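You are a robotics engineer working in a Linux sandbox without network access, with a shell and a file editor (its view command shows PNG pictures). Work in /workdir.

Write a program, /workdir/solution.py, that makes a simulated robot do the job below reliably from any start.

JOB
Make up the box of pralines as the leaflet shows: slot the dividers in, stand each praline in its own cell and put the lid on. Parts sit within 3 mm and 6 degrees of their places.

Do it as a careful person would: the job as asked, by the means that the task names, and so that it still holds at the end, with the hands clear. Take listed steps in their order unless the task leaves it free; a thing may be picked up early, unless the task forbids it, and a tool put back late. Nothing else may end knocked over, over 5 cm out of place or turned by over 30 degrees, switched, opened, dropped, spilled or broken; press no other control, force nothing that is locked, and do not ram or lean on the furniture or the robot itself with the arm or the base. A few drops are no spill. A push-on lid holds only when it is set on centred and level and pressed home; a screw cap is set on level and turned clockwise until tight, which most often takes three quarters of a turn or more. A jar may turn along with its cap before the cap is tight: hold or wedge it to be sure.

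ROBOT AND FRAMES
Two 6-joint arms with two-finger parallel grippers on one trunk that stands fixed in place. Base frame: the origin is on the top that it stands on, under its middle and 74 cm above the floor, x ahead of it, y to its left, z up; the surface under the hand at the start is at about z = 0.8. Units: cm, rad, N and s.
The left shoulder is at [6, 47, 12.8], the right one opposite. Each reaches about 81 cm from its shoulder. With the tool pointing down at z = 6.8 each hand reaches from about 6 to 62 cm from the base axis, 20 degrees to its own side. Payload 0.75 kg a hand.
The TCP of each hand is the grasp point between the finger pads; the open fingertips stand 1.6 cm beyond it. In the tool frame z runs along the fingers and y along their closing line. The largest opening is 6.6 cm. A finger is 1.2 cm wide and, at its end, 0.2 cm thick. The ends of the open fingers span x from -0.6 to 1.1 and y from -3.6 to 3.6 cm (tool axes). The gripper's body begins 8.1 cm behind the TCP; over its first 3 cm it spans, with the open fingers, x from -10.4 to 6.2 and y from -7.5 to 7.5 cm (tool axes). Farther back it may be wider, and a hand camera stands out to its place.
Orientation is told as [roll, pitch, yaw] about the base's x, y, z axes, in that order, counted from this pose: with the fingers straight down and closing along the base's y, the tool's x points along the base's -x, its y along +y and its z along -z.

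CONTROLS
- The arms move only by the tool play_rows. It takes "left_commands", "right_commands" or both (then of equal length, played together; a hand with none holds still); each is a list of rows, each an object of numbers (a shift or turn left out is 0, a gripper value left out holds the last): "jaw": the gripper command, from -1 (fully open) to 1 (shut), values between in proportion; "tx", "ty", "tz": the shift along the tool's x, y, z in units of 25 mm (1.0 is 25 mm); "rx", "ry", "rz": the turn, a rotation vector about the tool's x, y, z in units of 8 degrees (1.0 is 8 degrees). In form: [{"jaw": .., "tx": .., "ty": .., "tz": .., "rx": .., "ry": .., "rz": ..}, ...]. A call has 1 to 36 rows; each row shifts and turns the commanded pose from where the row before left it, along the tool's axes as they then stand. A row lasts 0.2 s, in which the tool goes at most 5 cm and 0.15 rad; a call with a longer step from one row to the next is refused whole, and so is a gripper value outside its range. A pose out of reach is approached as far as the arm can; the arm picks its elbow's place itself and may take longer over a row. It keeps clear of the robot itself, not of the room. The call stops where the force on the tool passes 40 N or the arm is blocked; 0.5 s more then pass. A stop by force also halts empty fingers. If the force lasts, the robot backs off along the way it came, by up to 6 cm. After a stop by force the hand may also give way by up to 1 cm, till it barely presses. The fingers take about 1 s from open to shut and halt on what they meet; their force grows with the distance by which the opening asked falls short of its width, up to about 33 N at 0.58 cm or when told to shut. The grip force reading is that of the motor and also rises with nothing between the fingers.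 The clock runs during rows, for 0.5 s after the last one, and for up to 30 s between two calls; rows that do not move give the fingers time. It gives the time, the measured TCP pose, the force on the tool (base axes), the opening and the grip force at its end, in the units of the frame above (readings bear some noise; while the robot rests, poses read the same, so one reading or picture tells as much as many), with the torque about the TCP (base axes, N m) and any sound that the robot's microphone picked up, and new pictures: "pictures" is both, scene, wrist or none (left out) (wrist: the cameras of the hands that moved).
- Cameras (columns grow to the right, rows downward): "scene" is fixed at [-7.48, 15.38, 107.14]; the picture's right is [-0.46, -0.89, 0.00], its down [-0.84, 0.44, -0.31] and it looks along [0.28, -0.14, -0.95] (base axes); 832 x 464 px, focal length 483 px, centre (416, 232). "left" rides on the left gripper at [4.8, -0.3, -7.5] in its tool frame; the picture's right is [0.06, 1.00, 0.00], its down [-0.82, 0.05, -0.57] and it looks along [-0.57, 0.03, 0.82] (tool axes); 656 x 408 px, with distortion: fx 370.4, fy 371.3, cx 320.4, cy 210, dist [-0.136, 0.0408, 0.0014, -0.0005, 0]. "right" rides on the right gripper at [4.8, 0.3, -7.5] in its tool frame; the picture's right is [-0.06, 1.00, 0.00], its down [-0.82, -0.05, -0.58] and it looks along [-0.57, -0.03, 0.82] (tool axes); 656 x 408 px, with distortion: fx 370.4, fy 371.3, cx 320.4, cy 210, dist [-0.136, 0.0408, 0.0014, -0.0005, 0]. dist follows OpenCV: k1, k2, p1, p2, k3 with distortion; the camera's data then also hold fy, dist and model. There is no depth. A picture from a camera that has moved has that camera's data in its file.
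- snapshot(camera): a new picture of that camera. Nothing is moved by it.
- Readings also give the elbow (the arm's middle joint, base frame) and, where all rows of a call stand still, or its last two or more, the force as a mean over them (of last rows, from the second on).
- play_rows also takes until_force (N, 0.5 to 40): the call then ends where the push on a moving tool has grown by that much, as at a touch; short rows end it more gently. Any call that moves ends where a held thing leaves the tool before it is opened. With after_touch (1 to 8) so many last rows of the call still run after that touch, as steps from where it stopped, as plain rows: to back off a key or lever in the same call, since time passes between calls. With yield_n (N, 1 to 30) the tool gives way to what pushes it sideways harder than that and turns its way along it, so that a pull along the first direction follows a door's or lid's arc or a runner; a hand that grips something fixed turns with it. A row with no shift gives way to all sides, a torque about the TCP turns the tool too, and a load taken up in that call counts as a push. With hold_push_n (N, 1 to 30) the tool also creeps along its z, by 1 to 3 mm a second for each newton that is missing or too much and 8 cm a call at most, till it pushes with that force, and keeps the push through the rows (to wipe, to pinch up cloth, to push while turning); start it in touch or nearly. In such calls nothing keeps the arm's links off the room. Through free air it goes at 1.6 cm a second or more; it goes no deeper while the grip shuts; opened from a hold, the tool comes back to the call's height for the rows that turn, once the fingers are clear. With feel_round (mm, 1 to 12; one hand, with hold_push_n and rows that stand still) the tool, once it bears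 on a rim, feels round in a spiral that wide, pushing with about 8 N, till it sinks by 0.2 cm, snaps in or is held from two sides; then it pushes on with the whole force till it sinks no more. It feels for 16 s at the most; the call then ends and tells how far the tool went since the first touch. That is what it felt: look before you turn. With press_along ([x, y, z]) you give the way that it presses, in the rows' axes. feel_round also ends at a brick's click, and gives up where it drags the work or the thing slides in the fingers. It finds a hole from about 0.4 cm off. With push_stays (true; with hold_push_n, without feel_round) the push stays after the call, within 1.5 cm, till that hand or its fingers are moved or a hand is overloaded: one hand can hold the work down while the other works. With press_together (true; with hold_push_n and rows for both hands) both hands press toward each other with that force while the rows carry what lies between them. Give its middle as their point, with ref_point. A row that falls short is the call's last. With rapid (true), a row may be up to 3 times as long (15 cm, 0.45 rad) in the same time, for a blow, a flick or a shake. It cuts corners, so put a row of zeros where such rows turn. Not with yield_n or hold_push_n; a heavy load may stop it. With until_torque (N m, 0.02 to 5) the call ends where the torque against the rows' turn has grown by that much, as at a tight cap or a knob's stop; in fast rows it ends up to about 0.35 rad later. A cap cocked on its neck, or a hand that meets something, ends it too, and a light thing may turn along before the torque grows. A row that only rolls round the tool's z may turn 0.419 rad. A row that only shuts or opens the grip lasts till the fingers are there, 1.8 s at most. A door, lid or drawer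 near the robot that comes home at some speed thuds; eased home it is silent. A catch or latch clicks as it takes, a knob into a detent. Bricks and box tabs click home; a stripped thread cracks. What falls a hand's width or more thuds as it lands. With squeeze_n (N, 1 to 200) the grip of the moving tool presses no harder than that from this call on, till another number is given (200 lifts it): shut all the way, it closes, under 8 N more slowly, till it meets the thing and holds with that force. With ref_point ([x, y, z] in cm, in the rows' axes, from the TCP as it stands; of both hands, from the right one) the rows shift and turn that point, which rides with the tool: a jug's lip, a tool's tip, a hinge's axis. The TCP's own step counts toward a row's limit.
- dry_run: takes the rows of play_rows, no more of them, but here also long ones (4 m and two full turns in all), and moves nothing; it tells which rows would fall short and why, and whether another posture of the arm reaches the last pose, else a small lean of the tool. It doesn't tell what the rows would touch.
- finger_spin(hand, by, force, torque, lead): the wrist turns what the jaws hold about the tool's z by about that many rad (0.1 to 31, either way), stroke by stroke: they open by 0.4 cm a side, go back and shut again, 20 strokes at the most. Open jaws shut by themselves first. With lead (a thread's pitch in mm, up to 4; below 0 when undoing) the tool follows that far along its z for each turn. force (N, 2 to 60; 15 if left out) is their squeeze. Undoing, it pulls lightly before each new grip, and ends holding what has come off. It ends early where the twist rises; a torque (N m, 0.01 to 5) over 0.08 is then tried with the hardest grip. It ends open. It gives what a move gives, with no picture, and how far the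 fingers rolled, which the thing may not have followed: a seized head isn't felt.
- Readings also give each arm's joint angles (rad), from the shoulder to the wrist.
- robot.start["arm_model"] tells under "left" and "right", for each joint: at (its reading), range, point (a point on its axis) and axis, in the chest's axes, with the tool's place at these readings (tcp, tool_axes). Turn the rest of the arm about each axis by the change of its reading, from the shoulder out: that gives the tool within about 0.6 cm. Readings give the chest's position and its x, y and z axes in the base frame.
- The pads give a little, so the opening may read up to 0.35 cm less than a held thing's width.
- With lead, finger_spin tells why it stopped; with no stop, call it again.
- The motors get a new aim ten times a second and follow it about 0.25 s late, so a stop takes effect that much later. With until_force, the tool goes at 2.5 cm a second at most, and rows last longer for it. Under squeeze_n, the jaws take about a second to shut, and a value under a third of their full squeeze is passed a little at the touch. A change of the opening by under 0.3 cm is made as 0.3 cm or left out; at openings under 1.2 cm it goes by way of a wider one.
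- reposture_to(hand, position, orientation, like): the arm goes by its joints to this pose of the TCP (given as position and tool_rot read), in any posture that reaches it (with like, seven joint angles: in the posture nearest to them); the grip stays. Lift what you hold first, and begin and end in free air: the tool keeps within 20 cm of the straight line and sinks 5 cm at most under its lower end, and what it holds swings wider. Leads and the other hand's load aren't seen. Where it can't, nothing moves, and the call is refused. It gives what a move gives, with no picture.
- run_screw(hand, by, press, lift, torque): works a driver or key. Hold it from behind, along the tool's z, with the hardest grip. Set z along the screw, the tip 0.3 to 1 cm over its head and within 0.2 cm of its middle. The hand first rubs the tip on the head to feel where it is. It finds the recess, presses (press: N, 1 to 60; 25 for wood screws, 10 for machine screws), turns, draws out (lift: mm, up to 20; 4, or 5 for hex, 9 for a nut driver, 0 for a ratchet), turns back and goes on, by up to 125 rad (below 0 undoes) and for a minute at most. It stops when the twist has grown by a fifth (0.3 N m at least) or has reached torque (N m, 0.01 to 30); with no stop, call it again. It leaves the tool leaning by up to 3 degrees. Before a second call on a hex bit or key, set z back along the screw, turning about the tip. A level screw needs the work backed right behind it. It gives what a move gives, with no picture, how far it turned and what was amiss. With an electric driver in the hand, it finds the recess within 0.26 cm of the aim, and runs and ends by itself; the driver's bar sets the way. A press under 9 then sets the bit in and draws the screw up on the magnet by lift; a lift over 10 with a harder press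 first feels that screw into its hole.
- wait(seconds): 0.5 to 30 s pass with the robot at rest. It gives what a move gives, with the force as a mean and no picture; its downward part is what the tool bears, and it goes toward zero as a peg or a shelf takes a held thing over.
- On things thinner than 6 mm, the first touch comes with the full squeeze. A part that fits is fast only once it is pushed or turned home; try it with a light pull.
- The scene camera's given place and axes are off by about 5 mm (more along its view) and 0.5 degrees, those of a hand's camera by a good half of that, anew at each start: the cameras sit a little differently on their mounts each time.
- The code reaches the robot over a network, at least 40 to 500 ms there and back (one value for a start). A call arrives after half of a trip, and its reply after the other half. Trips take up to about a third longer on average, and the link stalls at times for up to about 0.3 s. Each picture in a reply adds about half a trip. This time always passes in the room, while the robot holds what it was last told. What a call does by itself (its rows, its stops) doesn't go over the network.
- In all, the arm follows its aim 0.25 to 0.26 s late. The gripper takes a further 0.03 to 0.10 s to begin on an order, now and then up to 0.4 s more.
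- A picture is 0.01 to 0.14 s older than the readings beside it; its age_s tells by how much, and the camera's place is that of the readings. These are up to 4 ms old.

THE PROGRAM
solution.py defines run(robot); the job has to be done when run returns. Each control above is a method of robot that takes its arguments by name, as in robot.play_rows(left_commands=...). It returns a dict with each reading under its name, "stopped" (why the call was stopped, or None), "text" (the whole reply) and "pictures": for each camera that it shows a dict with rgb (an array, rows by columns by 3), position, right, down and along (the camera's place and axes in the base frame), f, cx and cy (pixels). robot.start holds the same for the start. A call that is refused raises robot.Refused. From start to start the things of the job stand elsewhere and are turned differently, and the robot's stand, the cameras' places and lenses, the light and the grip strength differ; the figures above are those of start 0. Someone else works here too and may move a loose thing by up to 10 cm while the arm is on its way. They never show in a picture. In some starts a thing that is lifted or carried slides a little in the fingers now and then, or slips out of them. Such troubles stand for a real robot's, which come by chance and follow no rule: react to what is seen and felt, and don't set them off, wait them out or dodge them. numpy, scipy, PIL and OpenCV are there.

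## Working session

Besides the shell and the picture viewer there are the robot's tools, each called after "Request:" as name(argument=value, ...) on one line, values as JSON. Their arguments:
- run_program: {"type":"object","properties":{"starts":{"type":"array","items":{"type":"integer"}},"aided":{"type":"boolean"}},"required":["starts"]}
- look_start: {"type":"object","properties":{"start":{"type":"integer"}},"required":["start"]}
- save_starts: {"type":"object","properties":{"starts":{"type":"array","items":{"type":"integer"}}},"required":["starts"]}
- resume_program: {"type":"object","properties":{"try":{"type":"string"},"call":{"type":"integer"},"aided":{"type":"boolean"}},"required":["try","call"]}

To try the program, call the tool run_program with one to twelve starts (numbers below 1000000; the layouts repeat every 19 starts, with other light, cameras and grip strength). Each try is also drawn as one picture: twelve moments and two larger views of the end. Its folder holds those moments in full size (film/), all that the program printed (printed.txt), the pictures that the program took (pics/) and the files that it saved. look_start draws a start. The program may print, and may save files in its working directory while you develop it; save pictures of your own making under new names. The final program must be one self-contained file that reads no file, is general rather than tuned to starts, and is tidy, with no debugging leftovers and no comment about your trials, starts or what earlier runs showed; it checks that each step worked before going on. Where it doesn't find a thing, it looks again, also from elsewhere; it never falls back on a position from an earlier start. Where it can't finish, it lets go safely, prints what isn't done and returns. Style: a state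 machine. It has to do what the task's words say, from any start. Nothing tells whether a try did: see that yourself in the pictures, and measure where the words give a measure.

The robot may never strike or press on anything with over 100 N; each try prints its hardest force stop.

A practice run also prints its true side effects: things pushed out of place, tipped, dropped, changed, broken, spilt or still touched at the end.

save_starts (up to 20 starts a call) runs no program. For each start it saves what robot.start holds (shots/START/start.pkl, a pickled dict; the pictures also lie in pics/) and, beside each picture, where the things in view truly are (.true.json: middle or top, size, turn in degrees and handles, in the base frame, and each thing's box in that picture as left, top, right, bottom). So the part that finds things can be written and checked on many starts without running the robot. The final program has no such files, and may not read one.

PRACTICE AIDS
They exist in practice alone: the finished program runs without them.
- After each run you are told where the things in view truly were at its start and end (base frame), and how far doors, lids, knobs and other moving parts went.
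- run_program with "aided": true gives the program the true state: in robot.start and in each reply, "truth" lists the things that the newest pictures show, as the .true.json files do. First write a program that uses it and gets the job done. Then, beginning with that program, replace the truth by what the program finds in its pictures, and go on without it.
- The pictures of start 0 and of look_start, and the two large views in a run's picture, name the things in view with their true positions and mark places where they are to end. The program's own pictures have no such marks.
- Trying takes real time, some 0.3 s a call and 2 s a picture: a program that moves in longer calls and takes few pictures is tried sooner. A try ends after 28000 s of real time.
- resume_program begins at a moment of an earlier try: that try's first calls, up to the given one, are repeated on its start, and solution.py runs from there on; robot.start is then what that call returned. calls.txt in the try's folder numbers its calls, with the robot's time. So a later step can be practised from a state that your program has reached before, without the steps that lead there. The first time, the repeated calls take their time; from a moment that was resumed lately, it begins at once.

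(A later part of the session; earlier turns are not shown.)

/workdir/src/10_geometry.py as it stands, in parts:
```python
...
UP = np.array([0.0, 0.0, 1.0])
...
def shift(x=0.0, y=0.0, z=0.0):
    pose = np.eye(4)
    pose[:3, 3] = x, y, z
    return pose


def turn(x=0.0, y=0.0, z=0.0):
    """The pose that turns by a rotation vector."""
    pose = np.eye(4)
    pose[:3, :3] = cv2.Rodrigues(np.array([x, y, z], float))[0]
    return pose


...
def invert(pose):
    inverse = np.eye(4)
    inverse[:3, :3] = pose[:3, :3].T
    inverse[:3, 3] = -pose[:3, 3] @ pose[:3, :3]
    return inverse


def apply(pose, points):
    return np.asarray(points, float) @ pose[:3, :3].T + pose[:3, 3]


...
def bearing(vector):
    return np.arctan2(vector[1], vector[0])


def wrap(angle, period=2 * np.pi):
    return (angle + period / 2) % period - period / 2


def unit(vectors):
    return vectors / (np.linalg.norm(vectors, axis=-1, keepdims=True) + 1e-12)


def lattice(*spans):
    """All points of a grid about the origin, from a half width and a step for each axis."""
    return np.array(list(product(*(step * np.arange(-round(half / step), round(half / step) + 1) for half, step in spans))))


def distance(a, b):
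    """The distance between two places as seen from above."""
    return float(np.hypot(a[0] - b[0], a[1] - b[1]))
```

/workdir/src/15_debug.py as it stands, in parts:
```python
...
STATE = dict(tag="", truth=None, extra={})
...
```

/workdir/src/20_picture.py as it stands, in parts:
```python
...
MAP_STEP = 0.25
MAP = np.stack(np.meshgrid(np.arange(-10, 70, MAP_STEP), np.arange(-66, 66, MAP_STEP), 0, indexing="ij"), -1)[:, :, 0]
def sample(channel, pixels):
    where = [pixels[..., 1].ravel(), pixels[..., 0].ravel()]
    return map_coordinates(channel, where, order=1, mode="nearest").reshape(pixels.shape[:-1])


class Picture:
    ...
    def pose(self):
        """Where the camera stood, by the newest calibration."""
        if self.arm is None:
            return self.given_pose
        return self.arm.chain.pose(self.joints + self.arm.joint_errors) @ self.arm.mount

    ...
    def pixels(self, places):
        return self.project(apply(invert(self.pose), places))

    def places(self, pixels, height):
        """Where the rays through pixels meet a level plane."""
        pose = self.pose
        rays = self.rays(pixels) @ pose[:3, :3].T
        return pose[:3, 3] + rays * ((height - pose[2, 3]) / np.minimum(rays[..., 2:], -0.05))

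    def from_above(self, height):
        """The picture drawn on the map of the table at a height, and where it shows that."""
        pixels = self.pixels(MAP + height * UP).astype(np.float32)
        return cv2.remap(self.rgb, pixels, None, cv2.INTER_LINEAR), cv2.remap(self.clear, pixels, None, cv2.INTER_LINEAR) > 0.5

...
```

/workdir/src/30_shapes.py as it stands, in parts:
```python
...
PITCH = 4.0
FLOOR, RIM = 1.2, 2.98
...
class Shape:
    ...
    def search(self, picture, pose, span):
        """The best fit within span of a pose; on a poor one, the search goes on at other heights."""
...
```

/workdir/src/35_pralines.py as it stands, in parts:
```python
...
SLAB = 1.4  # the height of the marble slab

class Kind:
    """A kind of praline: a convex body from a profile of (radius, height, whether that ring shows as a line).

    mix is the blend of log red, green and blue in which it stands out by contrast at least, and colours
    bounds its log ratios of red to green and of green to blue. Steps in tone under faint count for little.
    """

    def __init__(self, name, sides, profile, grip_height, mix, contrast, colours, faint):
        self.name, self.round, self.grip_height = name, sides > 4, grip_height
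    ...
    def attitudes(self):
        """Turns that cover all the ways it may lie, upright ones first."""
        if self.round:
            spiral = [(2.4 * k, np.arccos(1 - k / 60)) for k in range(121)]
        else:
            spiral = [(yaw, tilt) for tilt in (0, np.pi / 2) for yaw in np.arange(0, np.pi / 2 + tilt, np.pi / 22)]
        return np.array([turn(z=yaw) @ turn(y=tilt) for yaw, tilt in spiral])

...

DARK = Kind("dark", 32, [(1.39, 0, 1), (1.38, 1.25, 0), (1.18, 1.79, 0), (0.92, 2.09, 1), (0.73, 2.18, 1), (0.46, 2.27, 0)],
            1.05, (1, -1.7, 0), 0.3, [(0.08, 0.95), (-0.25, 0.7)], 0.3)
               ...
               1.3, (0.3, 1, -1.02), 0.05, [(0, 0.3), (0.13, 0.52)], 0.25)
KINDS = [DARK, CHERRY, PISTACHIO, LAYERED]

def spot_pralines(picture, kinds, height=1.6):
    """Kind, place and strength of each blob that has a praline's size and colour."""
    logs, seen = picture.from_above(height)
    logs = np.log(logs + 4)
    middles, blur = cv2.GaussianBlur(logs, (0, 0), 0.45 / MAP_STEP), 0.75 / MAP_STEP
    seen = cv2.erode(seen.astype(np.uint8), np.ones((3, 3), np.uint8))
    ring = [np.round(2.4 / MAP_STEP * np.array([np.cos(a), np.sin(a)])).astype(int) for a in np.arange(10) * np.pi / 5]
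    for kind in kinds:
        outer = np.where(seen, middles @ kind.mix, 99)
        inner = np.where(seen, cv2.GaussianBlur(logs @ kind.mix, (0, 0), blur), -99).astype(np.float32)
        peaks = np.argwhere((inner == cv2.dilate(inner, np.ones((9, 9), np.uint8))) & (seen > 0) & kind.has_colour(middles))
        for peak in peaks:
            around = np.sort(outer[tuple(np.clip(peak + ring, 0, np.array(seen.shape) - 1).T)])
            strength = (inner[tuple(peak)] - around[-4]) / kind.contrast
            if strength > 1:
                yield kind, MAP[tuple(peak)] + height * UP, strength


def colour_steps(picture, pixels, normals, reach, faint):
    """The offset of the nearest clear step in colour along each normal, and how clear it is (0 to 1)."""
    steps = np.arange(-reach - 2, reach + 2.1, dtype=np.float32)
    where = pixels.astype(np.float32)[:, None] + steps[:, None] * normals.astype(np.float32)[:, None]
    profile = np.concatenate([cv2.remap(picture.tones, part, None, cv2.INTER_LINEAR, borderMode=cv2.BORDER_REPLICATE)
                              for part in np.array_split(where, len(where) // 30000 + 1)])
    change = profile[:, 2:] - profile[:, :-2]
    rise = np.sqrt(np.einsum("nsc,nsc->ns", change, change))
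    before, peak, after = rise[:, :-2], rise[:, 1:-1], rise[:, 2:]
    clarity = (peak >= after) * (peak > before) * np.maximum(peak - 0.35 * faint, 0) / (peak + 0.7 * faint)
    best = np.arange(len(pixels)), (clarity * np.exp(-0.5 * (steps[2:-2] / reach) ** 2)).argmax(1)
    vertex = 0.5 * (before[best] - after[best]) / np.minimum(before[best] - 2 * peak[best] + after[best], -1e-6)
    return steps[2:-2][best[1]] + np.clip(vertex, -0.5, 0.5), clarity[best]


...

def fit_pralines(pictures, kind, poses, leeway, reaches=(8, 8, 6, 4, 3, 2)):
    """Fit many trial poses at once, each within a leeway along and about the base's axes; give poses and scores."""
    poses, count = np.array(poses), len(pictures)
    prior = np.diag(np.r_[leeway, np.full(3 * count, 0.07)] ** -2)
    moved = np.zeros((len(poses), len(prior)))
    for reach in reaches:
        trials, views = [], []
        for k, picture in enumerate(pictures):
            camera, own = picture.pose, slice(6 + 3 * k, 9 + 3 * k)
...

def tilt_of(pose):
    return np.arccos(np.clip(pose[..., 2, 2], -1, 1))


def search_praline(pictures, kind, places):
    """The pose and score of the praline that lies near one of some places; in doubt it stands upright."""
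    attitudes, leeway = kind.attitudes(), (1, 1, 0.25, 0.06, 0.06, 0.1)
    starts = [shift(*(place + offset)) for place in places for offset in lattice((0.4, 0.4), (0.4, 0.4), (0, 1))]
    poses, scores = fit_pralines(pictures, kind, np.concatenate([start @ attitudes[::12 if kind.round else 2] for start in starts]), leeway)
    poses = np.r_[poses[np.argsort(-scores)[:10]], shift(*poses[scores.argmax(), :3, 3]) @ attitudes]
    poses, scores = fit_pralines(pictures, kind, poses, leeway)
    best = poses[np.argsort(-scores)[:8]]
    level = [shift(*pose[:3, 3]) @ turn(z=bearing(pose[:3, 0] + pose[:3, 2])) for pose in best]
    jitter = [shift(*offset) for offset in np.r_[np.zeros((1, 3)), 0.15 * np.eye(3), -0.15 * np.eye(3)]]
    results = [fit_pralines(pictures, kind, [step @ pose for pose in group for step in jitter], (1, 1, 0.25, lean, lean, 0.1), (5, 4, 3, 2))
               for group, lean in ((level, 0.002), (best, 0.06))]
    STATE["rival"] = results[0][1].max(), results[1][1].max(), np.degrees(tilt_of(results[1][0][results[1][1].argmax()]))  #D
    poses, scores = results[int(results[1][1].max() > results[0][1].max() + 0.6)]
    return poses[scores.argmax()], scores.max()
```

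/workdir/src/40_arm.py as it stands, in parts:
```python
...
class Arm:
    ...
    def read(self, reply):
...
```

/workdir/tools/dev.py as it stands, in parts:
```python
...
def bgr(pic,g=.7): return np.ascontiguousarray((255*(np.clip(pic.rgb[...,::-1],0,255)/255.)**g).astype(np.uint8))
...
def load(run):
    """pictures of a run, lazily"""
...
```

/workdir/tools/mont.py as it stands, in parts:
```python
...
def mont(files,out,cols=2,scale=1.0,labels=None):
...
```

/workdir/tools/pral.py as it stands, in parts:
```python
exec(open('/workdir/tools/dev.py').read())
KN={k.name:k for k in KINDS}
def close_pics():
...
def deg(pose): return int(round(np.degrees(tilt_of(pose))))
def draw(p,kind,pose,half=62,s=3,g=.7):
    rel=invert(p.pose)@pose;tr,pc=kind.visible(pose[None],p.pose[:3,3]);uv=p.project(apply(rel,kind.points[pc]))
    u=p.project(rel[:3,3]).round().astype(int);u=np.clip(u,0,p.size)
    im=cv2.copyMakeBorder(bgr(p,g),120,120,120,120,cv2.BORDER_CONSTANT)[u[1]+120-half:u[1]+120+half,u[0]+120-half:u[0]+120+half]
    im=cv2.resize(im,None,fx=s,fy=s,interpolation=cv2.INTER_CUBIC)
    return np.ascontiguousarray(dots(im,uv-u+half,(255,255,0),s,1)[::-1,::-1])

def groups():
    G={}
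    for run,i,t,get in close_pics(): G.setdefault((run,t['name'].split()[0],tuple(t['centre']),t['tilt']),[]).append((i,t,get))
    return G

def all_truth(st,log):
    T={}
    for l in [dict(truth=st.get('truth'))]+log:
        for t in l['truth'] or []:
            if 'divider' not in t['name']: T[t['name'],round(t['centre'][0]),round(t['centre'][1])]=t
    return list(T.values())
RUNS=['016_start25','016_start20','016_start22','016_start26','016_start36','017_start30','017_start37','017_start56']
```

```bash
cd /workdir && cat > t31.py <<'E'
exec(open('tools/pral.py').read())
for run in RUNS:
    st,log,get=load(run);T=[t for t in all_truth(st,log) if 'lid' not in t['name']]
    box=[t for t in log[-1]['truth']+st['truth'] if 'divider' in t['name'] and t['centre'][2]>2 and abs(t['centre'][2]-2.1)<.15]
    bc=np.mean([t['centre'] for t in box],0) if box else None
    bc={'25':(21,0),'20':(21,0),'36':(31,-5)}.get(run[-2:],(31,10));out={};t0=time.time()
    for i in [i for i,l in enumerate(log) if l['tag']=='survey'][:11]:
        p=get(i,True)
        for kind,pl,s in spot_pralines(p,KINDS):
            if (abs(pl[0]-bc[0])<9.3 and abs(pl[1]-bc[1])<11.3) or pl[0]>bc[0]+21.5: continue
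            t=min(T,key=lambda t:distance(t['centre'],pl)+9*(not t['name'].startswith(kind.name)))
            ok=distance(t['centre'],pl)<2.2 and t['name'].startswith(kind.name)
            u=p.pixels(pl);A=kind.attitudes()[:11 if not kind.round else None:1 if not kind.round else 8]
            P,S=fit_pralines([p],kind,np.concatenate([shift(*p.places(u,h))@A for h in(1.2,2.6)]),(1,1,.2,.03,.03,.1),(4,4,3,2))
            out.setdefault((kind.name,ok),[]).append(f"{S.max():.1f}"+('' if ok else f"({pl[0]:.0f},{pl[1]:.0f})"))
    print(run,round(time.time()-t0,1))
    for k in sorted(out):
        if k[0] in('dark','layered') or not k[1]: print('   ',k,' '.join(sorted(out[k])))
E
cat > t32.py <<'E'
exec(open('tools/pral.py').read())
rng=np.random.default_rng(0)
for (run,name,c,tilt),v in groups().items():
    kind=KN[name];pics=[get(i,True) for i,t,get in v][:3];t=v[0][1];t0=time.time()
    sp=[(distance(pl,c),pl,s) for k,pl,s in spot_pralines(pics[0],[kind],c[2]+.4)]
    if not sp or min(sp,key=lambda x:x[0])[0]>2.5: print(run,name,c,'NOT SPOTTED');continue
    d,pl,s=min(sp,key=lambda x:x[0]);u=pics[0].pixels(pl)
    P,S=search_praline(pics,kind,[pics[0].places(u,h) for h in(1.3,2.7)])
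    bad=abs(deg(P)-tilt)>8 or abs(P[2,3]-c[2])>.3 or (not kind.round and abs(wrap(bearing(P[:3,0])-np.radians(t['yaw']),np.pi/2))>.05)
    if bad or tilt or S<3: print(run[-2:],name,len(pics),tilt,'->',deg(P),f"{S:.1f} spot {s:.1f} {distance(pl,P[:3,3]):.2f}",P[:3,3]-c,np.array(STATE['rival']),round(time.time()-t0,1),'BAD'*int(bad))
E
python t31.py > o1 & python t32.py > o2; wait; cat o1 o2
```

```text
016_start25 1.0
    ('dark', False) 0.5(20,-23)
    ('dark', True) 4.0 4.3 4.5 4.8 5.0 5.0 5.7 5.8 5.8 8.2 9.5
    ('layered', False) 10.6(21,-21)
    ('layered', True) 10.8 9.4
016_start20 0.9
    ('dark', False) -0.5(3,-24) 0.9(31,-26) 3.8(34,-3) 5.7(32,-41)
    ('dark', True) 2.6 3.0 4.4 4.5 6.7 8.9
    ('layered', False) 14.3(32,-27) 2.6(32,-27) 3.3(32,-28) 4.3(32,-27) 6.4(32,-27)
    ('layered', True) 6.1
    ('pistachio', False) 7.5(37,-25)
016_start22 1.1
    ('dark', False) -0.1(-8,16) -0.1(21,2) 0.2(22,-55) 0.4(14,-47) 0.4(19,-55) 1.5(31,31) 1.7(35,-18) 1.8(34,-18) 2.9(19,2)
    ('dark', True) 10.6 3.6 3.9 4.7 5.0 6.1 8.4 8.4 9.6
    ('layered', False) 14.0(34,-16) 3.5(36,-16) 4.6(35,-16)
    ('layered', True) 10.7 5.9 7.6 7.7
016_start26 1.0
    ('dark', False) -0.7(17,-55) 0.4(19,-55) 0.8(22,-55) 1.6(30,34)
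    ('dark', True) 2.9 4.4 5.1 5.2 5.2 5.5 5.9 6.6 6.8 7.5 7.6
    ('layered', True) 10.3 13.8 3.4 4.1 4.5 8.9 9.3
    ('pistachio', False) 6.1(39,-14)
016_start36 1.0
    ('dark', False) -0.1(35,-31) 0.4(36,-29) 0.8(33,-26) 0.9(33,-26) 2.3(51,-2) 3.5(51,-6) 4.9(52,-6)
    ('dark', True) 3.0 3.3 4.7 6.0 7.4 8.3 9.5
    ('layered', False) 1.5(42,28) 14.0(34,-25) 6.6(34,-24) 6.8(34,-25) 7.1(33,-24)
    ('layered', True) 10.4 4.0 4.0 5.5
017_start30 1.0
    ('dark', False) 0.7(19,-55) 1.3(30,33) 5.2(41,8)
    ('dark', True) 11.6 2.6 3.2 3.8 4.7 4.8 4.8 5.1 5.7 6.0 7.4 9.0
    ('layered', False) 0.4(32,-8) 0.5(32,-8) 1.8(52,-5) 2.7(13,-45)
    ('layered', True) 11.9 2.9 4.8 6.4 8.9 9.9
017_start37 1.0
    ('dark', False) -1.2(16,-55) 0.1(37,-16) 1.0(37,-15) 1.2(30,-26) 1.9(30,-26) 2.1(31,30)
    ('dark', True) 1.6 1.6 3.1 3.8 4.5 4.9 6.6
    ('layered', False) -0.7(12,46)
    ('layered', True) 10.6 4.1 5.0 5.8 7.1 7.8
017_start56 1.0
    ('dark', False) -0.5(18,-55) 0.2(-8,16) 1.0(30,-26) 1.2(30,-26) 1.8(36,-15) 2.5(31,30)
    ('dark', True) 2.8 3.9 3.9 4.4 5.2 5.2 7.8
    ('layered', True) 12.5 4.7 4.7 5.3 6.2 7.2
25 cherry 1 0 -> 0 3.5 spot 3.1 0.21 [-0.34 -0.2  -0.3 ] [ 3.49  3.66 54.99] 0.2 BAD
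25 pistachio 3 90 -> 90 6.8 spot 3.2 0.33 [-0.48 -0.17  0.01] [ 0.84  6.78 90.25] 0.6 
25 cherry 1 0 -> 0 3.3 spot 3.1 0.24 [-0.34 -0.08 -0.49] [ 3.28  3.39 51.6 ] 0.2 BAD
25 dark 3 90 -> 92 5.9 spot 3.7 0.20 [-0.33 -0.31 -0.08] [ 0.45  5.93 92.44] 0.6 
016_start20 dark (35.2, -40.3, 1.2) NOT SPOTTED
20 cherry 1 0 -> 0 3.3 spot 2.7 0.33 [-1.36 -0.6  -0.83] [ 3.31  3.73 39.64] 0.2 BAD
20 cherry 1 0 -> 0 3.2 spot 2.8 0.42 [-0.86 -0.66 -0.6 ] [ 3.16  3.34 63.19] 0.2 BAD
20 pistachio 3 180 -> 179 6.3 spot 3.2 0.05 [-0.55 -0.75 -0.05] [  2.42   6.3  179.2 ] 0.6 
22 cherry 3 25 -> 0 2.2 spot 3.3 0.19 [0.69 0.32 0.09] [ 2.18  2.53 36.26] 0.4 BAD
22 cherry 1 0 -> 0 2.6 spot 3.4 0.43 [ 0.83  0.34 -0.15] [ 2.58  3.13 76.22] 0.2 
26 dark 3 33 -> 35 7.7 spot 3.7 0.44 [ 0.31  0.66 -0.15] [ 1.74  7.7  34.87] 0.6 
30 cherry 3 124 -> 124 2.9 spot 3.1 0.08 [0.43 0.85 0.04] [  1.06   2.9  123.97] 0.4 
30 cherry 3 0 -> 0 2.5 spot 3.2 0.25 [-0.22  0.76 -0.  ] [2.53 2.49 1.44] 0.4 
37 cherry 3 0 -> 0 3.0 spot 3.2 0.24 [ 0.02 -0.41 -0.15] [2.98 2.98 2.77] 0.4 
37 dark 1 0 -> 144 1.7 spot 2.1 0.92 [-0.34 -0.74 -0.65] [ -0.07   1.67 144.33] 0.2 BAD
37 dark 3 140 -> 0 7.4 spot 2.8 1.20 [ 2.94 -0.95 -0.13] [7.44 8.01 1.36] 0.6 BAD
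37 cherry 3 180 -> 177 3.8 spot 3.1 0.09 [ 0.   -0.01 -0.05] [  1.66   3.83 176.81] 0.4 
56 pistachio 1 0 -> 0 10.6 spot 3.0 0.27 [-0.1   0.05  0.35] [10.58 10.46  0.09] 0.2 BAD
56 dark 3 140 -> 0 8.1 spot 3.4 0.97 [ 2.97 -0.86 -0.19] [8.09 8.42 1.33] 0.6 BAD
56 cherry 3 180 -> 177 4.1 spot 3.1 0.19 [-0.02  0.09 -0.07] [  2.02   4.11 177.17] 0.4 
```

```bash
cd /workdir
cat > t33.py <<'E'
exec(open('tools/pral.py').read())
ims=[];labs=[]
for run,i,t in pickle.load(open('close.pkl','rb')):
    if 'lid' in t['name']:
        st,log,get=load(run);ims.append(np.ascontiguousarray(bgr(get(i),.8)[::-1,::-1]));labs.append(f"{run[-2:]}:{i}");print(run,i,t)
mont(ims[:6],'v/a.png',cols=3,scale=.8,labels=labs[:6])
E
python t33.py | cut -c1-260 | awk 'NR%3==1'; ls shots | tr '\n' ' '; ls start0/pics
```

```text
017_start30 75 {'name': 'clear box lid', 'centre': [53.0, 41.6, 2.7], 'size': [18.0, 14.0, 5.3], 'yaw': -127.0, 'tilt': 0, 'foot_top_z': [0.0, 5.3]}
017_start56 79 {'name': 'clear box lid', 'centre': [51.6, 45.1, 2.7], 'size': [18.0, 14.0, 5.3], 'yaw': -31.0, 'tilt': 0, 'foot_top_z': [0.0, 5.3]}
0 1 10 11 12 13 14 15 16 17 18 2 3 4 5 6 7 8 9 000_left.json
000_left.png
000_right.json
000_right.png
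000_scene.json
000_scene.png
```

View /workdir/v/a.png

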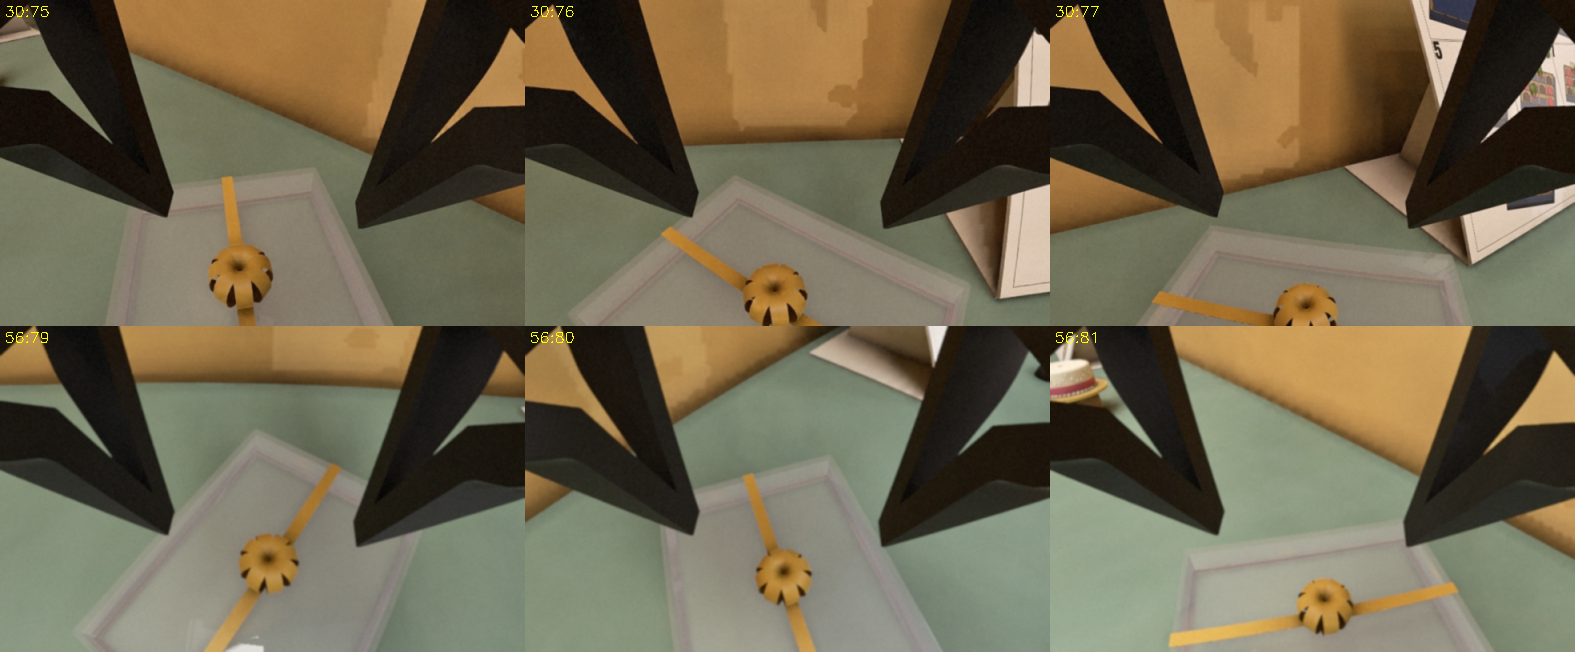

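```bash
cd /workdir && python - <<'E'
import json,glob
for n in range(19):
    L=[]
    for f in glob.glob(f'/workdir/shots/{n}/pics/*.true.json')+glob.glob(f'/workdir/shots/{n}/*.true.json'):
        d=json.load(open(f));d=d if isinstance(d,list) else d.get('things',d)
        L+=[t for t in d if 'lid' in t['name']]
    print(n,{k:v for k,v in L[0].items() if k!='name'} if L else None)
E
cat > t33.py <<'E'
exec(open('tools/pral.py').read())
ims=[];labs=[]
for run,i in [('017_start56',79),('017_start56',81),('017_start30',75),('016_start25',18)]:
    st,log,get=load(run);p=get(i,True);p.rgb=p.data['rgb'].astype(np.float32);im=bgr(p,.8)[::-1,::-1]
    b={79:(60,110,560,408),81:(120,110,620,408),75:(60,110,560,408),18:(156,110,656,408)}[i]
    ims.append(np.ascontiguousarray(im[b[1]:b[3],b[0]:b[2]]));labs.append(f"{run[-2:]}:{i}")
mont(ims,'v/a.png',cols=2,scale=1.6,labels=labs)
E
python t33.py
```

```text
0 None
1 None
2 None
3 None
4 None
5 None
6 None
7 None
8 None
9 None
10 None
11 None
12 None
13 None
14 None
15 None
16 None
17 None
18 None
```

View /workdir/v/a.png

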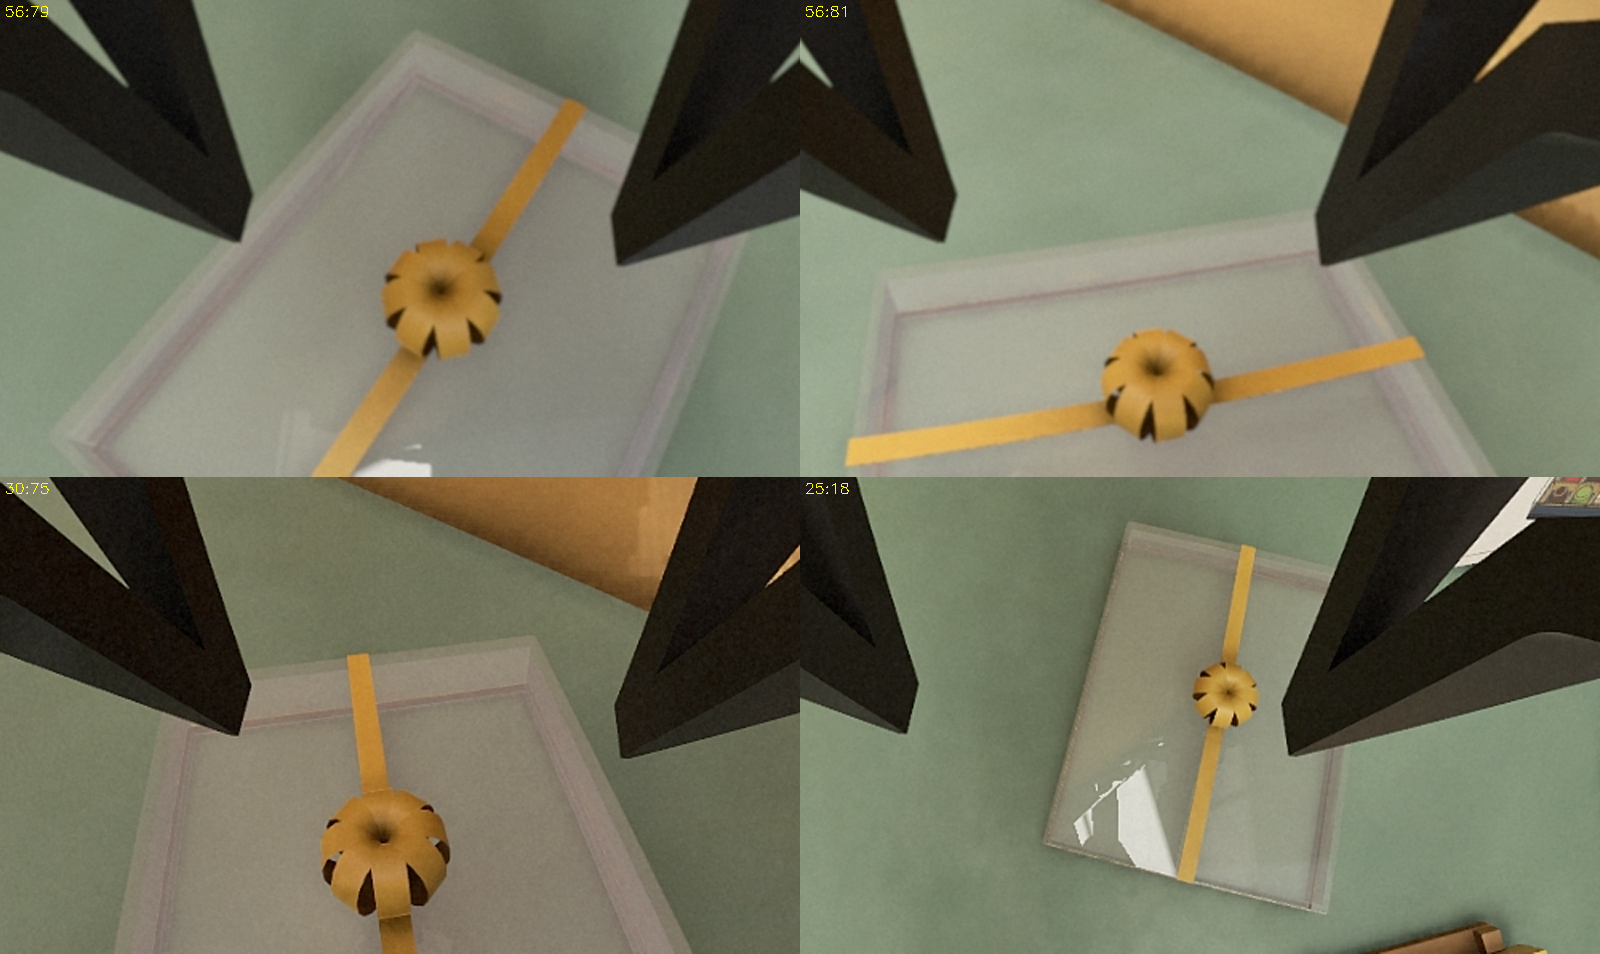

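```bash
cd /workdir && python - <<'E'
p='/workdir/src/35_pralines.py';s=open(p).read()
a=s.index('class Kind:');b=s.index('DARK = Kind')
s=s[:a]+'''class Body:
    """A convex body from a profile of (radius, height, whether that ring shows as a line), its origin half way up.

    lines are further edges that show from above. Steps in tone under faint count for little.
    """

    def __init__(self, sides, profile, faint, lines=()):
        radii, heights, marked = np.array(profile, float).T
        self.round, self.radius, self.height, self.faint = sides > 4, radii.max(), heights.max(), faint
        angles = 2 * np.pi * (np.arange(sides) + 0.5) / sides
        ring = np.c_[np.cos(angles), np.sin(angles), np.zeros(sides)] / np.cos(np.pi / sides)
        corners = radii[:, None, None] * ring + (heights - self.height / 2)[:, None, None] * UP
        around, upward = np.roll(corners, -1, 1) - corners, np.diff(corners, axis=0)
        walls = unit(np.cross(around[:-1], upward))
        faces = np.concatenate([np.tile(-UP, (1, sides, 1)), walls, np.tile(UP, (1, sides, 1))])
        edges = [(corners[i, j], around[i, j], faces[i, j], faces[i + 1, j], marked[i]) for i, j in np.ndindex(around.shape[:2])]
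        edges += [(corners[i, j], upward[i, j], walls[i, j], walls[i, j - 1], 0) for i, j in np.ndindex(upward.shape[:2])]
        edges += [(start, end - start, UP, UP, 1) for start, end in np.array(lines)]
        pieces = []
        for start, along, *rest in edges:
            count = max(1, round(np.linalg.norm(along) / 0.25))
            pieces += [(start + along * (k + 0.5) / count, along / count, *rest) for k in range(count)]
        self.points, self.steps, self.one_face, self.other_face, self.marked = map(np.array, zip(*pieces))
        self.corners = corners.reshape(-1, 3)

    def rest_height(self, pose):
        """How high the middle is over the lowest point."""
        return -(self.corners @ pose[2, :3]).min()

    def visible(self, poses, eye):
        """For many poses: the indices of the pose and of each piece of edge that shows from a place."""
        eyes = np.einsum("nij,ni->nj", poses[:, :3, :3], eye - poses[:, :3, 3])
        one, other = (eyes @ face.T > (face * self.points).sum(1) for face in (self.one_face, self.other_face))
        return np.nonzero((one != other) | (one & (self.marked > 0)))


@dataclass(eq=False)
class Kind:
    """A kind of loose thing. It stands out by contrast or more in the blend mix of log red, green and blue,
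    and colours bounds its log ratios of red to green and of green to blue."""
    name: str
    body: Body
    grip_height: float
    mix: tuple
    contrast: float
    colours: tuple

    def has_colour(self, logs):
        ratios, (low, high) = -np.diff(logs, axis=-1), np.transpose(self.colours)
        return ((ratios > low) & (ratios < high)).all(-1)


DARK = Kind("dark praline", Body(32, [(1.39, 0, 1), (1.38, 1.25, 0), (1.18, 1.79, 0), (0.92, 2.09, 1), (0.73, 2.18, 1),
                                      (0.46, 2.27, 0)], 0.3), 1.05, (1, -1.7, 0), 0.3, ((0.08, 0.95), (-0.25, 0.7)))
CHERRY = Kind("cherry praline", Body(32, [(1.0, 0, 1), (1.35, 0.63, 0), (1.38, 1.35, 0), (0.98, 2.1, 0), (0.25, 2.46, 0)], 0.7),
              1.1, (1, -1, 0), 0.6, ((1.1, 4), (-0.6, 0.4)))
PISTACHIO = Kind("pistachio praline", Body(32, [(1.17, 0, 1), (1.38, 0.27, 0), (1.38, 1.96, 1), (1.09, 2.25, 1)], 0.2),
                 1.4, (-1, 2, -1), 0.2, ((-0.4, 0), (0.5, 1.6)))
LAYERED = Kind("layered praline", Body(4, [(1.17, 0, 1), (1.17, 0.85, 1), (1.17, 1.43, 1), (1.17, 2.28, 1)], 0.25),
               1.3, (0.3, 1, -1.02), 0.05, ((0, 0.3), (0.13, 0.52)))
'''+s[s.index('KINDS = ['):]
s=s.replace('middles @ kind.mix','middles @ np.float32(kind.mix)').replace('logs @ kind.mix','logs @ np.float32(kind.mix)')
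a=s.index('def fit_pralines');b=s.index('def tilt_of')
s=s[:a]+s[a:b].replace('fit_pralines','fit_body').replace('kind','body')+s[b:]
open(p,'w').write(s)
p='/workdir/tools/pral.py';s=open(p).read()
s=s.replace("KN={k.name:k for k in KINDS}","KN={k.name.split()[0]:k for k in KINDS}")
open(p,'w').write(s)
E
cat > t34.py <<'E'
exec(open('tools/pral.py').read())
def lid(v):
    L,W,r0,r1,z1,r2,z2,r3,z3,r4,H=v;z=-H/2
    lines=[[(s*2.2,t*W,z),(s*L,t*W,z)] for s in(1,-1) for t in(1,-1)]+[[(s*L,-W,z),(s*L,W,z)] for s in(1,-1)]
    return Body(24,[(r0,0,0),(r1,z1,0),(r2,z2,0),(r3,z3,0),(r4,H,0)],.5,lines)
v=np.array([9,.4,1.0,1.5,.5,1.6,1.15,1.45,1.8,.9,2.3])
data=[]
for run,idx in [('017_start56',(79,80,81)),('017_start30',(75,76,77))]:
    st,log,get=load(run);t=log[idx[0]]['extra']['thing'];data.append([[get(i,True) for i in idx],t,None])
    s=[get(i,True) for i,l in enumerate(log) if l['tag']=='survey'][3];data.append([[s],t,None])
def init(b):
    for d in data:
        t=d[1];st=[shift(*(np.r_[t['centre'][:2],4.15]+o))@turn(z=np.radians(t['yaw'])) for o in lattice((1,.33),(1,.33),(.3,.3))]
        P,S=fit_body(d[0],b,st,(1,1,.3,.003,.003,.05));d[2]=P[S.argmax()];d[3:]=[S.max()]
def total(v):
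    b=lid(v);return sum(len(d[0])*fit_body(d[0],b,[d[2]],(1,1,.3,.003,.003,.05),(4,3,3))[1][0] for d in data)
for step in(.15,.08,.2,.04,.02):
    init(lid(v));best=total(v)
    for k in list(range(len(v)))*2:
        for sg in(1,-1):
            while True:
                q=v.copy();q[k]+=sg*step*(.3 if k==1 else 1);x=total(q) if (np.diff([0,q[4],q[6],q[8],q[10]])>0).all() else -9
                if x>best:best,v=x,q
                else:break
    print(round(best,1),v)
b=lid(v);init(b);ims=[]
for ps,t,P,S in data:
    print(P[:3,3]-t['centre'],'ribbon z',round(P[2,3]-v[-1]/2,2),np.degrees(bearing(P[:3,0])),t['yaw'],S)
    for p in ps[:2]: ims.append(draw(p,b,P,110,2))
mont(ims,'v/a.png',cols=3,scale=1)
E
python t34.py
```

```text
91.0 [9.15 0.4  1.   1.5  0.65 1.6  1.3  1.45 1.8  1.05 2.3 ]
91.4 [9.23 0.4  1.08 1.5  0.65 1.6  1.3  1.45 1.8  1.05 2.3 ]
91.5 [9.23 0.4  1.08 1.5  0.65 1.6  1.3  1.45 1.8  1.05 2.3 ]
92.5 [9.19 0.4  1.08 1.54 0.73 1.6  1.3  1.45 1.76 1.05 2.3 ]
92.6 [9.17 0.4  1.1  1.54 0.73 1.6  1.32 1.45 1.78 1.03 2.3 ]
[ 0.8  -0.36  1.08] ribbon z 2.63 -31.286974329694274 -31.0 12.038002878632106
[ 0.98 -0.25  1.08] ribbon z 2.63 -31.24647787446758 -31.0 14.526281547450447
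[-0.66  0.78  1.44] ribbon z 2.99 -126.0035286525387 -127.0 8.167297631796378
[-0.36  0.71  1.13] ribbon z 2.68 -126.05126282680236 -127.0 17.027393729162597
```

View /workdir/v/a.png

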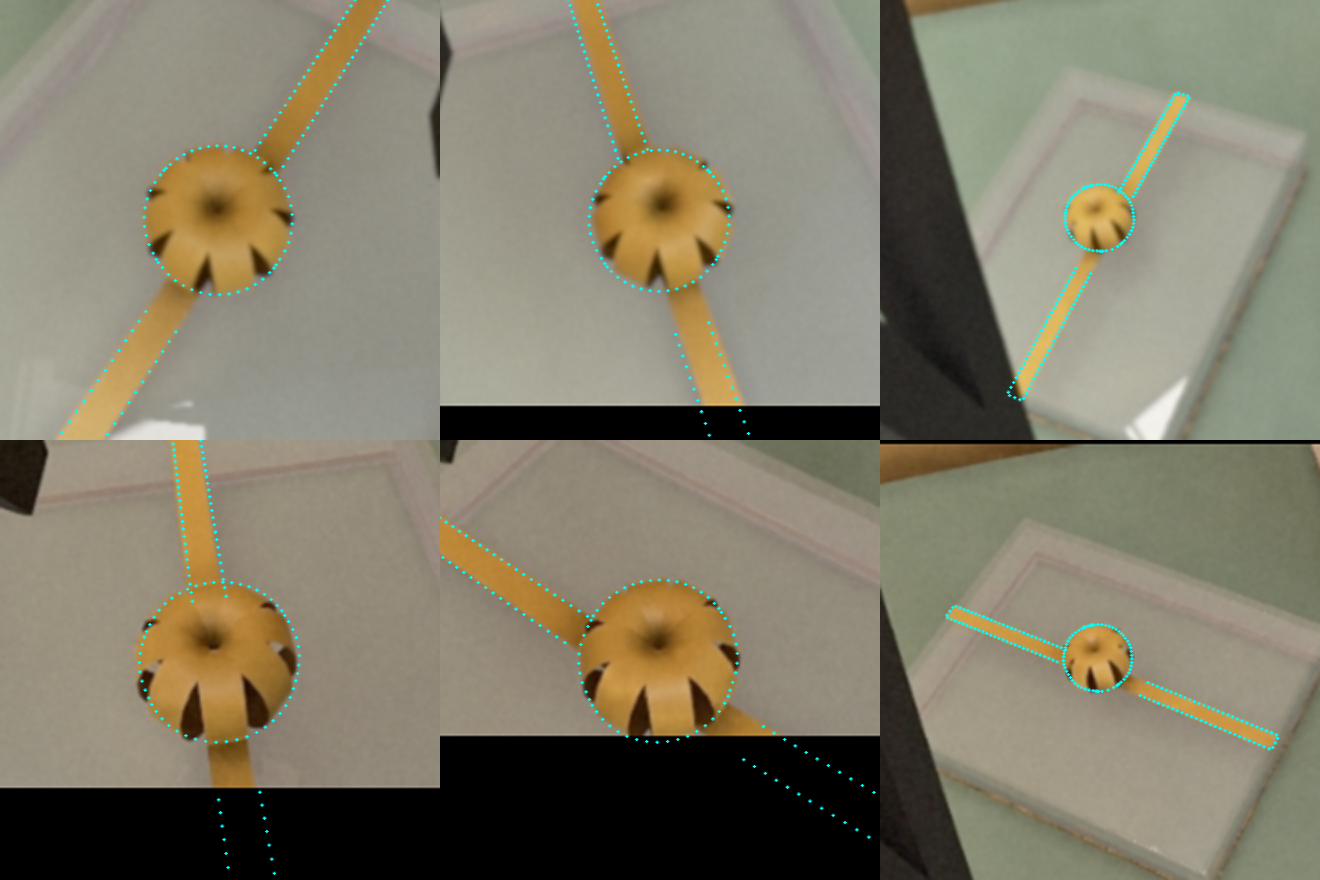

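```bash
cd /workdir && python - <<'E'
p='/workdir/src/35_pralines.py';s=open(p).read()
a=s.index('KINDS = [');b=s.index('def colour_steps')
s=s[:a]+'''PRALINES = [DARK, CHERRY, PISTACHIO, LAYERED]  # in the leaflet's order
PATTERN = {(PITCH * (1 - row), PITCH * (1.5 - column)): kind
           for row, kinds in enumerate([(CHERRY, LAYERED, PISTACHIO, DARK),
                                        (CHERRY, DARK, DARK, CHERRY),
                                        (DARK, PISTACHIO, LAYERED, CHERRY)]) for column, kind in enumerate(kinds)}

LID_HEIGHT = 3.0
RIBBON = [[(2.2 * end, side, -1.135), (9 * end, side, -1.135)] for end in (1, -1) for side in (0.39, -0.39)]
RIBBON += [[(9 * end, -0.39, -1.135), (9 * end, 0.39, -1.135)] for end in (1, -1)]
LID = Kind("lid", Body(24, [(1.08, 0, 0), (1.52, 0.72, 0), (1.58, 1.3, 0), (1.43, 1.75, 0), (1.02, 2.27, 0)], 0.5, RIBBON),
           0.55, (0.5, 0.5, -1), 0.25, ((0.05, 0.7), (0.55, 2)))


@dataclass(eq=False)
class Thing:
    """A praline, or the lid by its bow, with the pose of its middle and how sure the sighting is."""
    kind: Kind
    pose: np.ndarray
    merit: float = 0.0

    @property
    def place(self):
        return self.pose[:3, 3]


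def spot_blobs(picture, kinds, height):
    """The things that show as blobs of about 3 cm in their kind's colour, as if they were at a height."""
    rgb, seen = picture.from_above(height)
    logs = np.log(rgb + 4)
    middles = cv2.GaussianBlur(logs, (0, 0), 0.45 / MAP_STEP)
    seen = cv2.erode(seen.astype(np.uint8), np.ones((3, 3), np.uint8)) > 0
    ring = [np.round(2.4 / MAP_STEP * np.array([np.cos(a), np.sin(a)])).astype(int) for a in np.arange(10) * np.pi / 5]
    blobs = []
    for kind in kinds:
        outer = np.where(seen, middles @ np.float32(kind.mix), 99)
        inner = np.where(seen, cv2.GaussianBlur(logs @ np.float32(kind.mix), (0, 0), 0.75 / MAP_STEP), np.float32(-99))
        for peak in np.argwhere((inner == cv2.dilate(inner, np.ones((9, 9), np.uint8))) & seen & kind.has_colour(middles)):
            around = np.sort(outer[tuple(np.clip(peak + ring, 0, np.array(seen.shape) - 1).T)])
            strength = (inner[tuple(peak)] - around[-4]) / kind.contrast
            if strength > 1:
                blobs.append(Thing(kind, shift(*MAP[tuple(peak)][:2], height), strength))
    return blobs


'''+s[b:s.index('def search_praline')]+'''def attitudes(kind):
    """Turns that cover the ways in which a kind may lie; every twelfth is enough for a rough search."""
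    if kind is LID:
        turns = [(yaw, 0) for yaw in np.arange(0, np.pi, np.pi / 36)]
    elif kind.body.round:
        turns = [(2.4 * k, np.arccos(1 - k / 60)) for k in range(121)]
    else:
        turns = [(yaw, tilt) for tilt in (0, np.pi / 2) for yaw in np.arange(0, np.pi / 2 + tilt, np.pi / 22)]
    return np.array([turn(z=yaw) @ turn(y=tilt) for yaw, tilt in turns])


def stood_up(pose):
    return shift(*pose[:3, 3]) @ turn(z=bearing(pose[:3, 0] + pose[:3, 2]))


def search_body(pictures, kind, places):
    """The thing of a kind that lies near one of some places; in doubt it stands upright."""
    body, turns, leeway = kind.body, attitudes(kind), (1, 1, 0.25, 0.06, 0.06, 0.1)
    rough = turns[::12] if body.round and kind is not LID else turns[::2]
    starts = [shift(*(place + offset)) @ rough for place in places for offset in lattice((0.45, 0.45), (0.45, 0.45), (0, 1))]
    poses, scores = fit_body(pictures, body, np.concatenate(starts), leeway)
    poses = np.r_[poses[np.argsort(-scores)[:10]], shift(*poses[scores.argmax(), :3, 3]) @ turns]
    poses, scores = fit_body(pictures, body, poses, leeway)
    best = poses[np.argsort(-scores)[:8]]
    upright, free = (refine_body(pictures, kind, group, (1, 1, 0.25, lean, lean, 0.1))
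                     for group, lean in (([stood_up(pose) for pose in best], 0.002), (best, 0.06)))
    STATE["rival"] = upright.merit, free.merit, np.degrees(tilt_of(free.pose))  #D
    return free if free.merit > 1.08 * upright.merit + 0.3 and tilt_of(free.pose) > 0.12 else upright


def refine_body(pictures, kind, poses, leeway, jitter=0.15):
    """The best fit from a few poses, each tried with small shifts."""
    shifts = [shift(*offset) for offset in np.r_[np.zeros((1, 3)), jitter * np.eye(3), -jitter * np.eye(3)]]
    poses, scores = fit_body(pictures, kind.body, [step @ pose for pose in poses for step in shifts], leeway, (6, 5, 4, 3, 2))
    return Thing(kind, poses[scores.argmax()], scores.max())
'''
open(p,'w').write(s)
E
cat > src/60_room.py <<'E'
# ---------------------------------------------------------------- keeping clear

HAND_BODY = np.array([*product(np.linspace(-10.4, 6.2, 6), np.linspace(-7.5, 7.5, 5), (-8.1, -11.1)),
                      *product((-5, 0, 5), (-5, 0, 5), (-15, -19, -23)),
                      *product((-2.9, 1.8), (-6.5, 0, 6.5), (-5.5,)), (6.5, 0, -6.0)])
HAND = np.r_[HAND_BODY, [(0, y, z) for y in (-2, 2) for z in (-2.5, 1.5)]]
TIPS = shift(0.22, 0, 1.55)  # the middle of the fingertips in the tool's frame
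LEAFLET_LEAN, LEAFLET_WIDTH = np.radians(33), 41
POSTS = [(0, 0, 3.5), (6, 47, 6.5), (6, -47, 6.5)]  # x, y and radius of the trunk and of the arms' feet


def finger_points(opening):
    """Points on the edges of the last 3 cm of both fingers, in the tool's frame."""
    return np.array([(x, side * (opening / 2 + y), 1.55 - back) for back in (0, 0.15, 0.3, 0.5, 0.75, 1, 1.5, 2.2, 3) for side in (1, -1)
                     for x in (-0.38 - 0.3 * back, 0.22, 0.8 + 0.19 * back) for y in (0, 0.2 + 0.44 * back)])


def gap_between_hands(one, other):
    return np.linalg.norm(apply(one, HAND)[:, None] - apply(other, HAND), axis=2).min()


def on_map(chart, places):
    return sample(chart, ((np.asarray(places)[..., :2] - MAP[0, 0, :2]) / MAP_STEP)[..., ::-1])


def distances_to(mask):
    return MAP_STEP * cv2.distanceTransform((~mask).astype(np.uint8), cv2.DIST_L2, 5)


class Room:
    """The table as seen in a set of pictures: where it is bare, and where the slab, the leaflet and the wall are."""

    def __init__(self, pictures, box):
        self.box = box
        views = [(picture.arm, *picture.from_above(0.7)) for picture in pictures]
        bare, known = np.zeros((2, *MAP.shape[:2]), bool)
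        for arm, rgb, seen in views:
            usual = np.median(np.concatenate([np.log(own[mask] + 4) for owner, own, mask in views if owner is arm]) @ [1, -1, 0])
            logs = cv2.GaussianBlur(np.log(rgb + 4), (0, 0), 0.8)
            bare |= seen & (logs @ [1, -1, 0] < min(usual, -0.06) + 0.05) & (logs @ [0, 1, -1] < 0.5) & (logs @ [0, 1, -1] > 0)
            known |= seen
        bulky = cv2.morphologyEx((known & ~bare).astype(np.uint8), cv2.MORPH_OPEN, np.ones((17, 17), np.uint8)) > 0
        self.gaps = distances_to(bulky) - distances_to(~bulky)
        self.elbow_room = distances_to(bulky | ~known)
        self.far_end = MAP[bare.sum(1) > 60, 0, 0].max()
        self.leaflet = self.find_leaflet()
        self.debug = bare, known, bulky  #D

    def find_leaflet(self):
        """The middle of the foot of the leaflet, which is the first bulky thing behind the box."""
        def first(places, covered):
            return places[((on_map(self.gaps, apply(self.box, places)) < 0) == covered).argmax()]

        foot = np.median([first(np.linspace((13, y, 0), (45, y, 0), 129), True)[0] for y in range(-8, 9, 2)])
        end = first(np.linspace((foot + 2, 0, 0), (foot + 2, -LEAFLET_WIDTH, 0), 165), False)[1]
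        return self.box @ shift(foot, end + LEAFLET_WIDTH / 2)

    def is_open(self, place):
        """Whether a loose thing may stand at a place, rather than it being part of the leaflet or of the box's holder."""
        x, y, _ = apply(invert(self.leaflet), place)
        across, along, _ = np.abs(apply(invert(self.box), place))
        return (x < -0.5 or abs(y) > LEAFLET_WIDTH / 2 + 1) and (across > 9.2 or along > 11.2) and place[0] < self.far_end

    def in_box(self, place):
        return (np.abs(apply(invert(self.box), place))[:2] < (6.3, 8.3)).all()

    def is_clear(self, tool, margin=1.3):
        """Whether a hand keeps clear of the table, the wall, the robot's posts and the leaflet."""
        body = apply(tool, HAND_BODY)
        x, y, z = apply(invert(self.leaflet), np.r_[body, apply(tool, [(0, -4, 1.6), (0, 4, 1.6)])]).T
        by_leaflet = (z * np.sin(LEAFLET_LEAN) - x * np.cos(LEAFLET_LEAN) < margin) & (np.abs(y) < LEAFLET_WIDTH / 2 + margin) & (z < 26)
        low = body[body[:, 2] < 19]
        return not (by_leaflet.any() or any((np.hypot(low[:, 0] - x, low[:, 1] - y) < radius + margin).any() for x, y, radius in POSTS)
                    or body[:, 2].min() < 2.7 + margin or body[:, 0].max() > self.far_end - margin)

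    def finger_room(self, tool, opening, others):
        """The least gap between the open fingers and the table, the slab, the box and other pralines."""
        points = apply(tool, finger_points(opening))
        x, y, z = apply(invert(self.box), points).T
        to_walls = np.minimum(np.abs(wrap(x - PITCH / 2, PITCH)), np.abs(wrap(y, PITCH))) - 0.11
        gaps = [points[:, 2], np.maximum(on_map(self.gaps, points), points[:, 2] - SLAB),
                np.max([to_walls, z - RIM, np.abs(x) - 6.6, np.abs(y) - 8.6], 0)]
        gaps += [np.linalg.norm(points - other.place, axis=1) - 1.6 for other in others if distance(other.place, tool[:3, 3]) < 9]
        return np.min(gaps)

    def free_places(self, things):
        """Places on the bare table with room to work at."""
        places = MAP[::8, ::8].reshape(-1, 3)
        free = on_map(self.elbow_room, places) > 3.5
        for thing in things:
            free &= np.linalg.norm((places - thing.place)[:, :2], axis=1) > (14 if thing.kind is LID else 6)
        return [place for place in places[free] if self.is_open(place)]
E
cat > t35.py <<'E'
exec(open('tools/pral.py').read())
ims=[]
for run in RUNS[:6]:
    st,log,get=load(run);bc={'25':(21,0),'20':(21,0),'36':(31,-5)}.get(run[-2:],(31,10))
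    pics=[get(i,True) for i,l in enumerate(log) if l['tag']=='survey'][:11];t0=time.time()
    R=Room(pics,shift(*bc));bare,known,bulky=R.debug
    print(run,R.leaflet[:2,3]-bc,R.far_end,round(time.time()-t0,1),[(round(b.place[0]),round(b.place[1]),round(b.merit,1)) for p in pics for b in spot_blobs(p,[LID],4.2) if R.is_open(b.place)])
    im=np.zeros(bare.shape+(3,),np.uint8);im[known]=(200,200,200);im[bare]=(60,130,60);im[bulky]=(60,60,200)
    for q in R.free_places([]): im[int((q[0]+10)*4),int((q[1]+66)*4)]=255
    ims.append(np.ascontiguousarray(im[::-1,::-1]))
mont(ims,'v/a.png',cols=3,scale=1)
E
python t35.py
```

```text
Traceback (most recent call last):
  File "/workdir/t35.py", line 1, in <module>
    exec(open('tools/pral.py').read())
    ~~~~^^^^^^^^^^^^^^^^^^^^^^^^^^^^^^
  File "<string>", line 2, in <module>
NameError: name 'KINDS' is not defined
```

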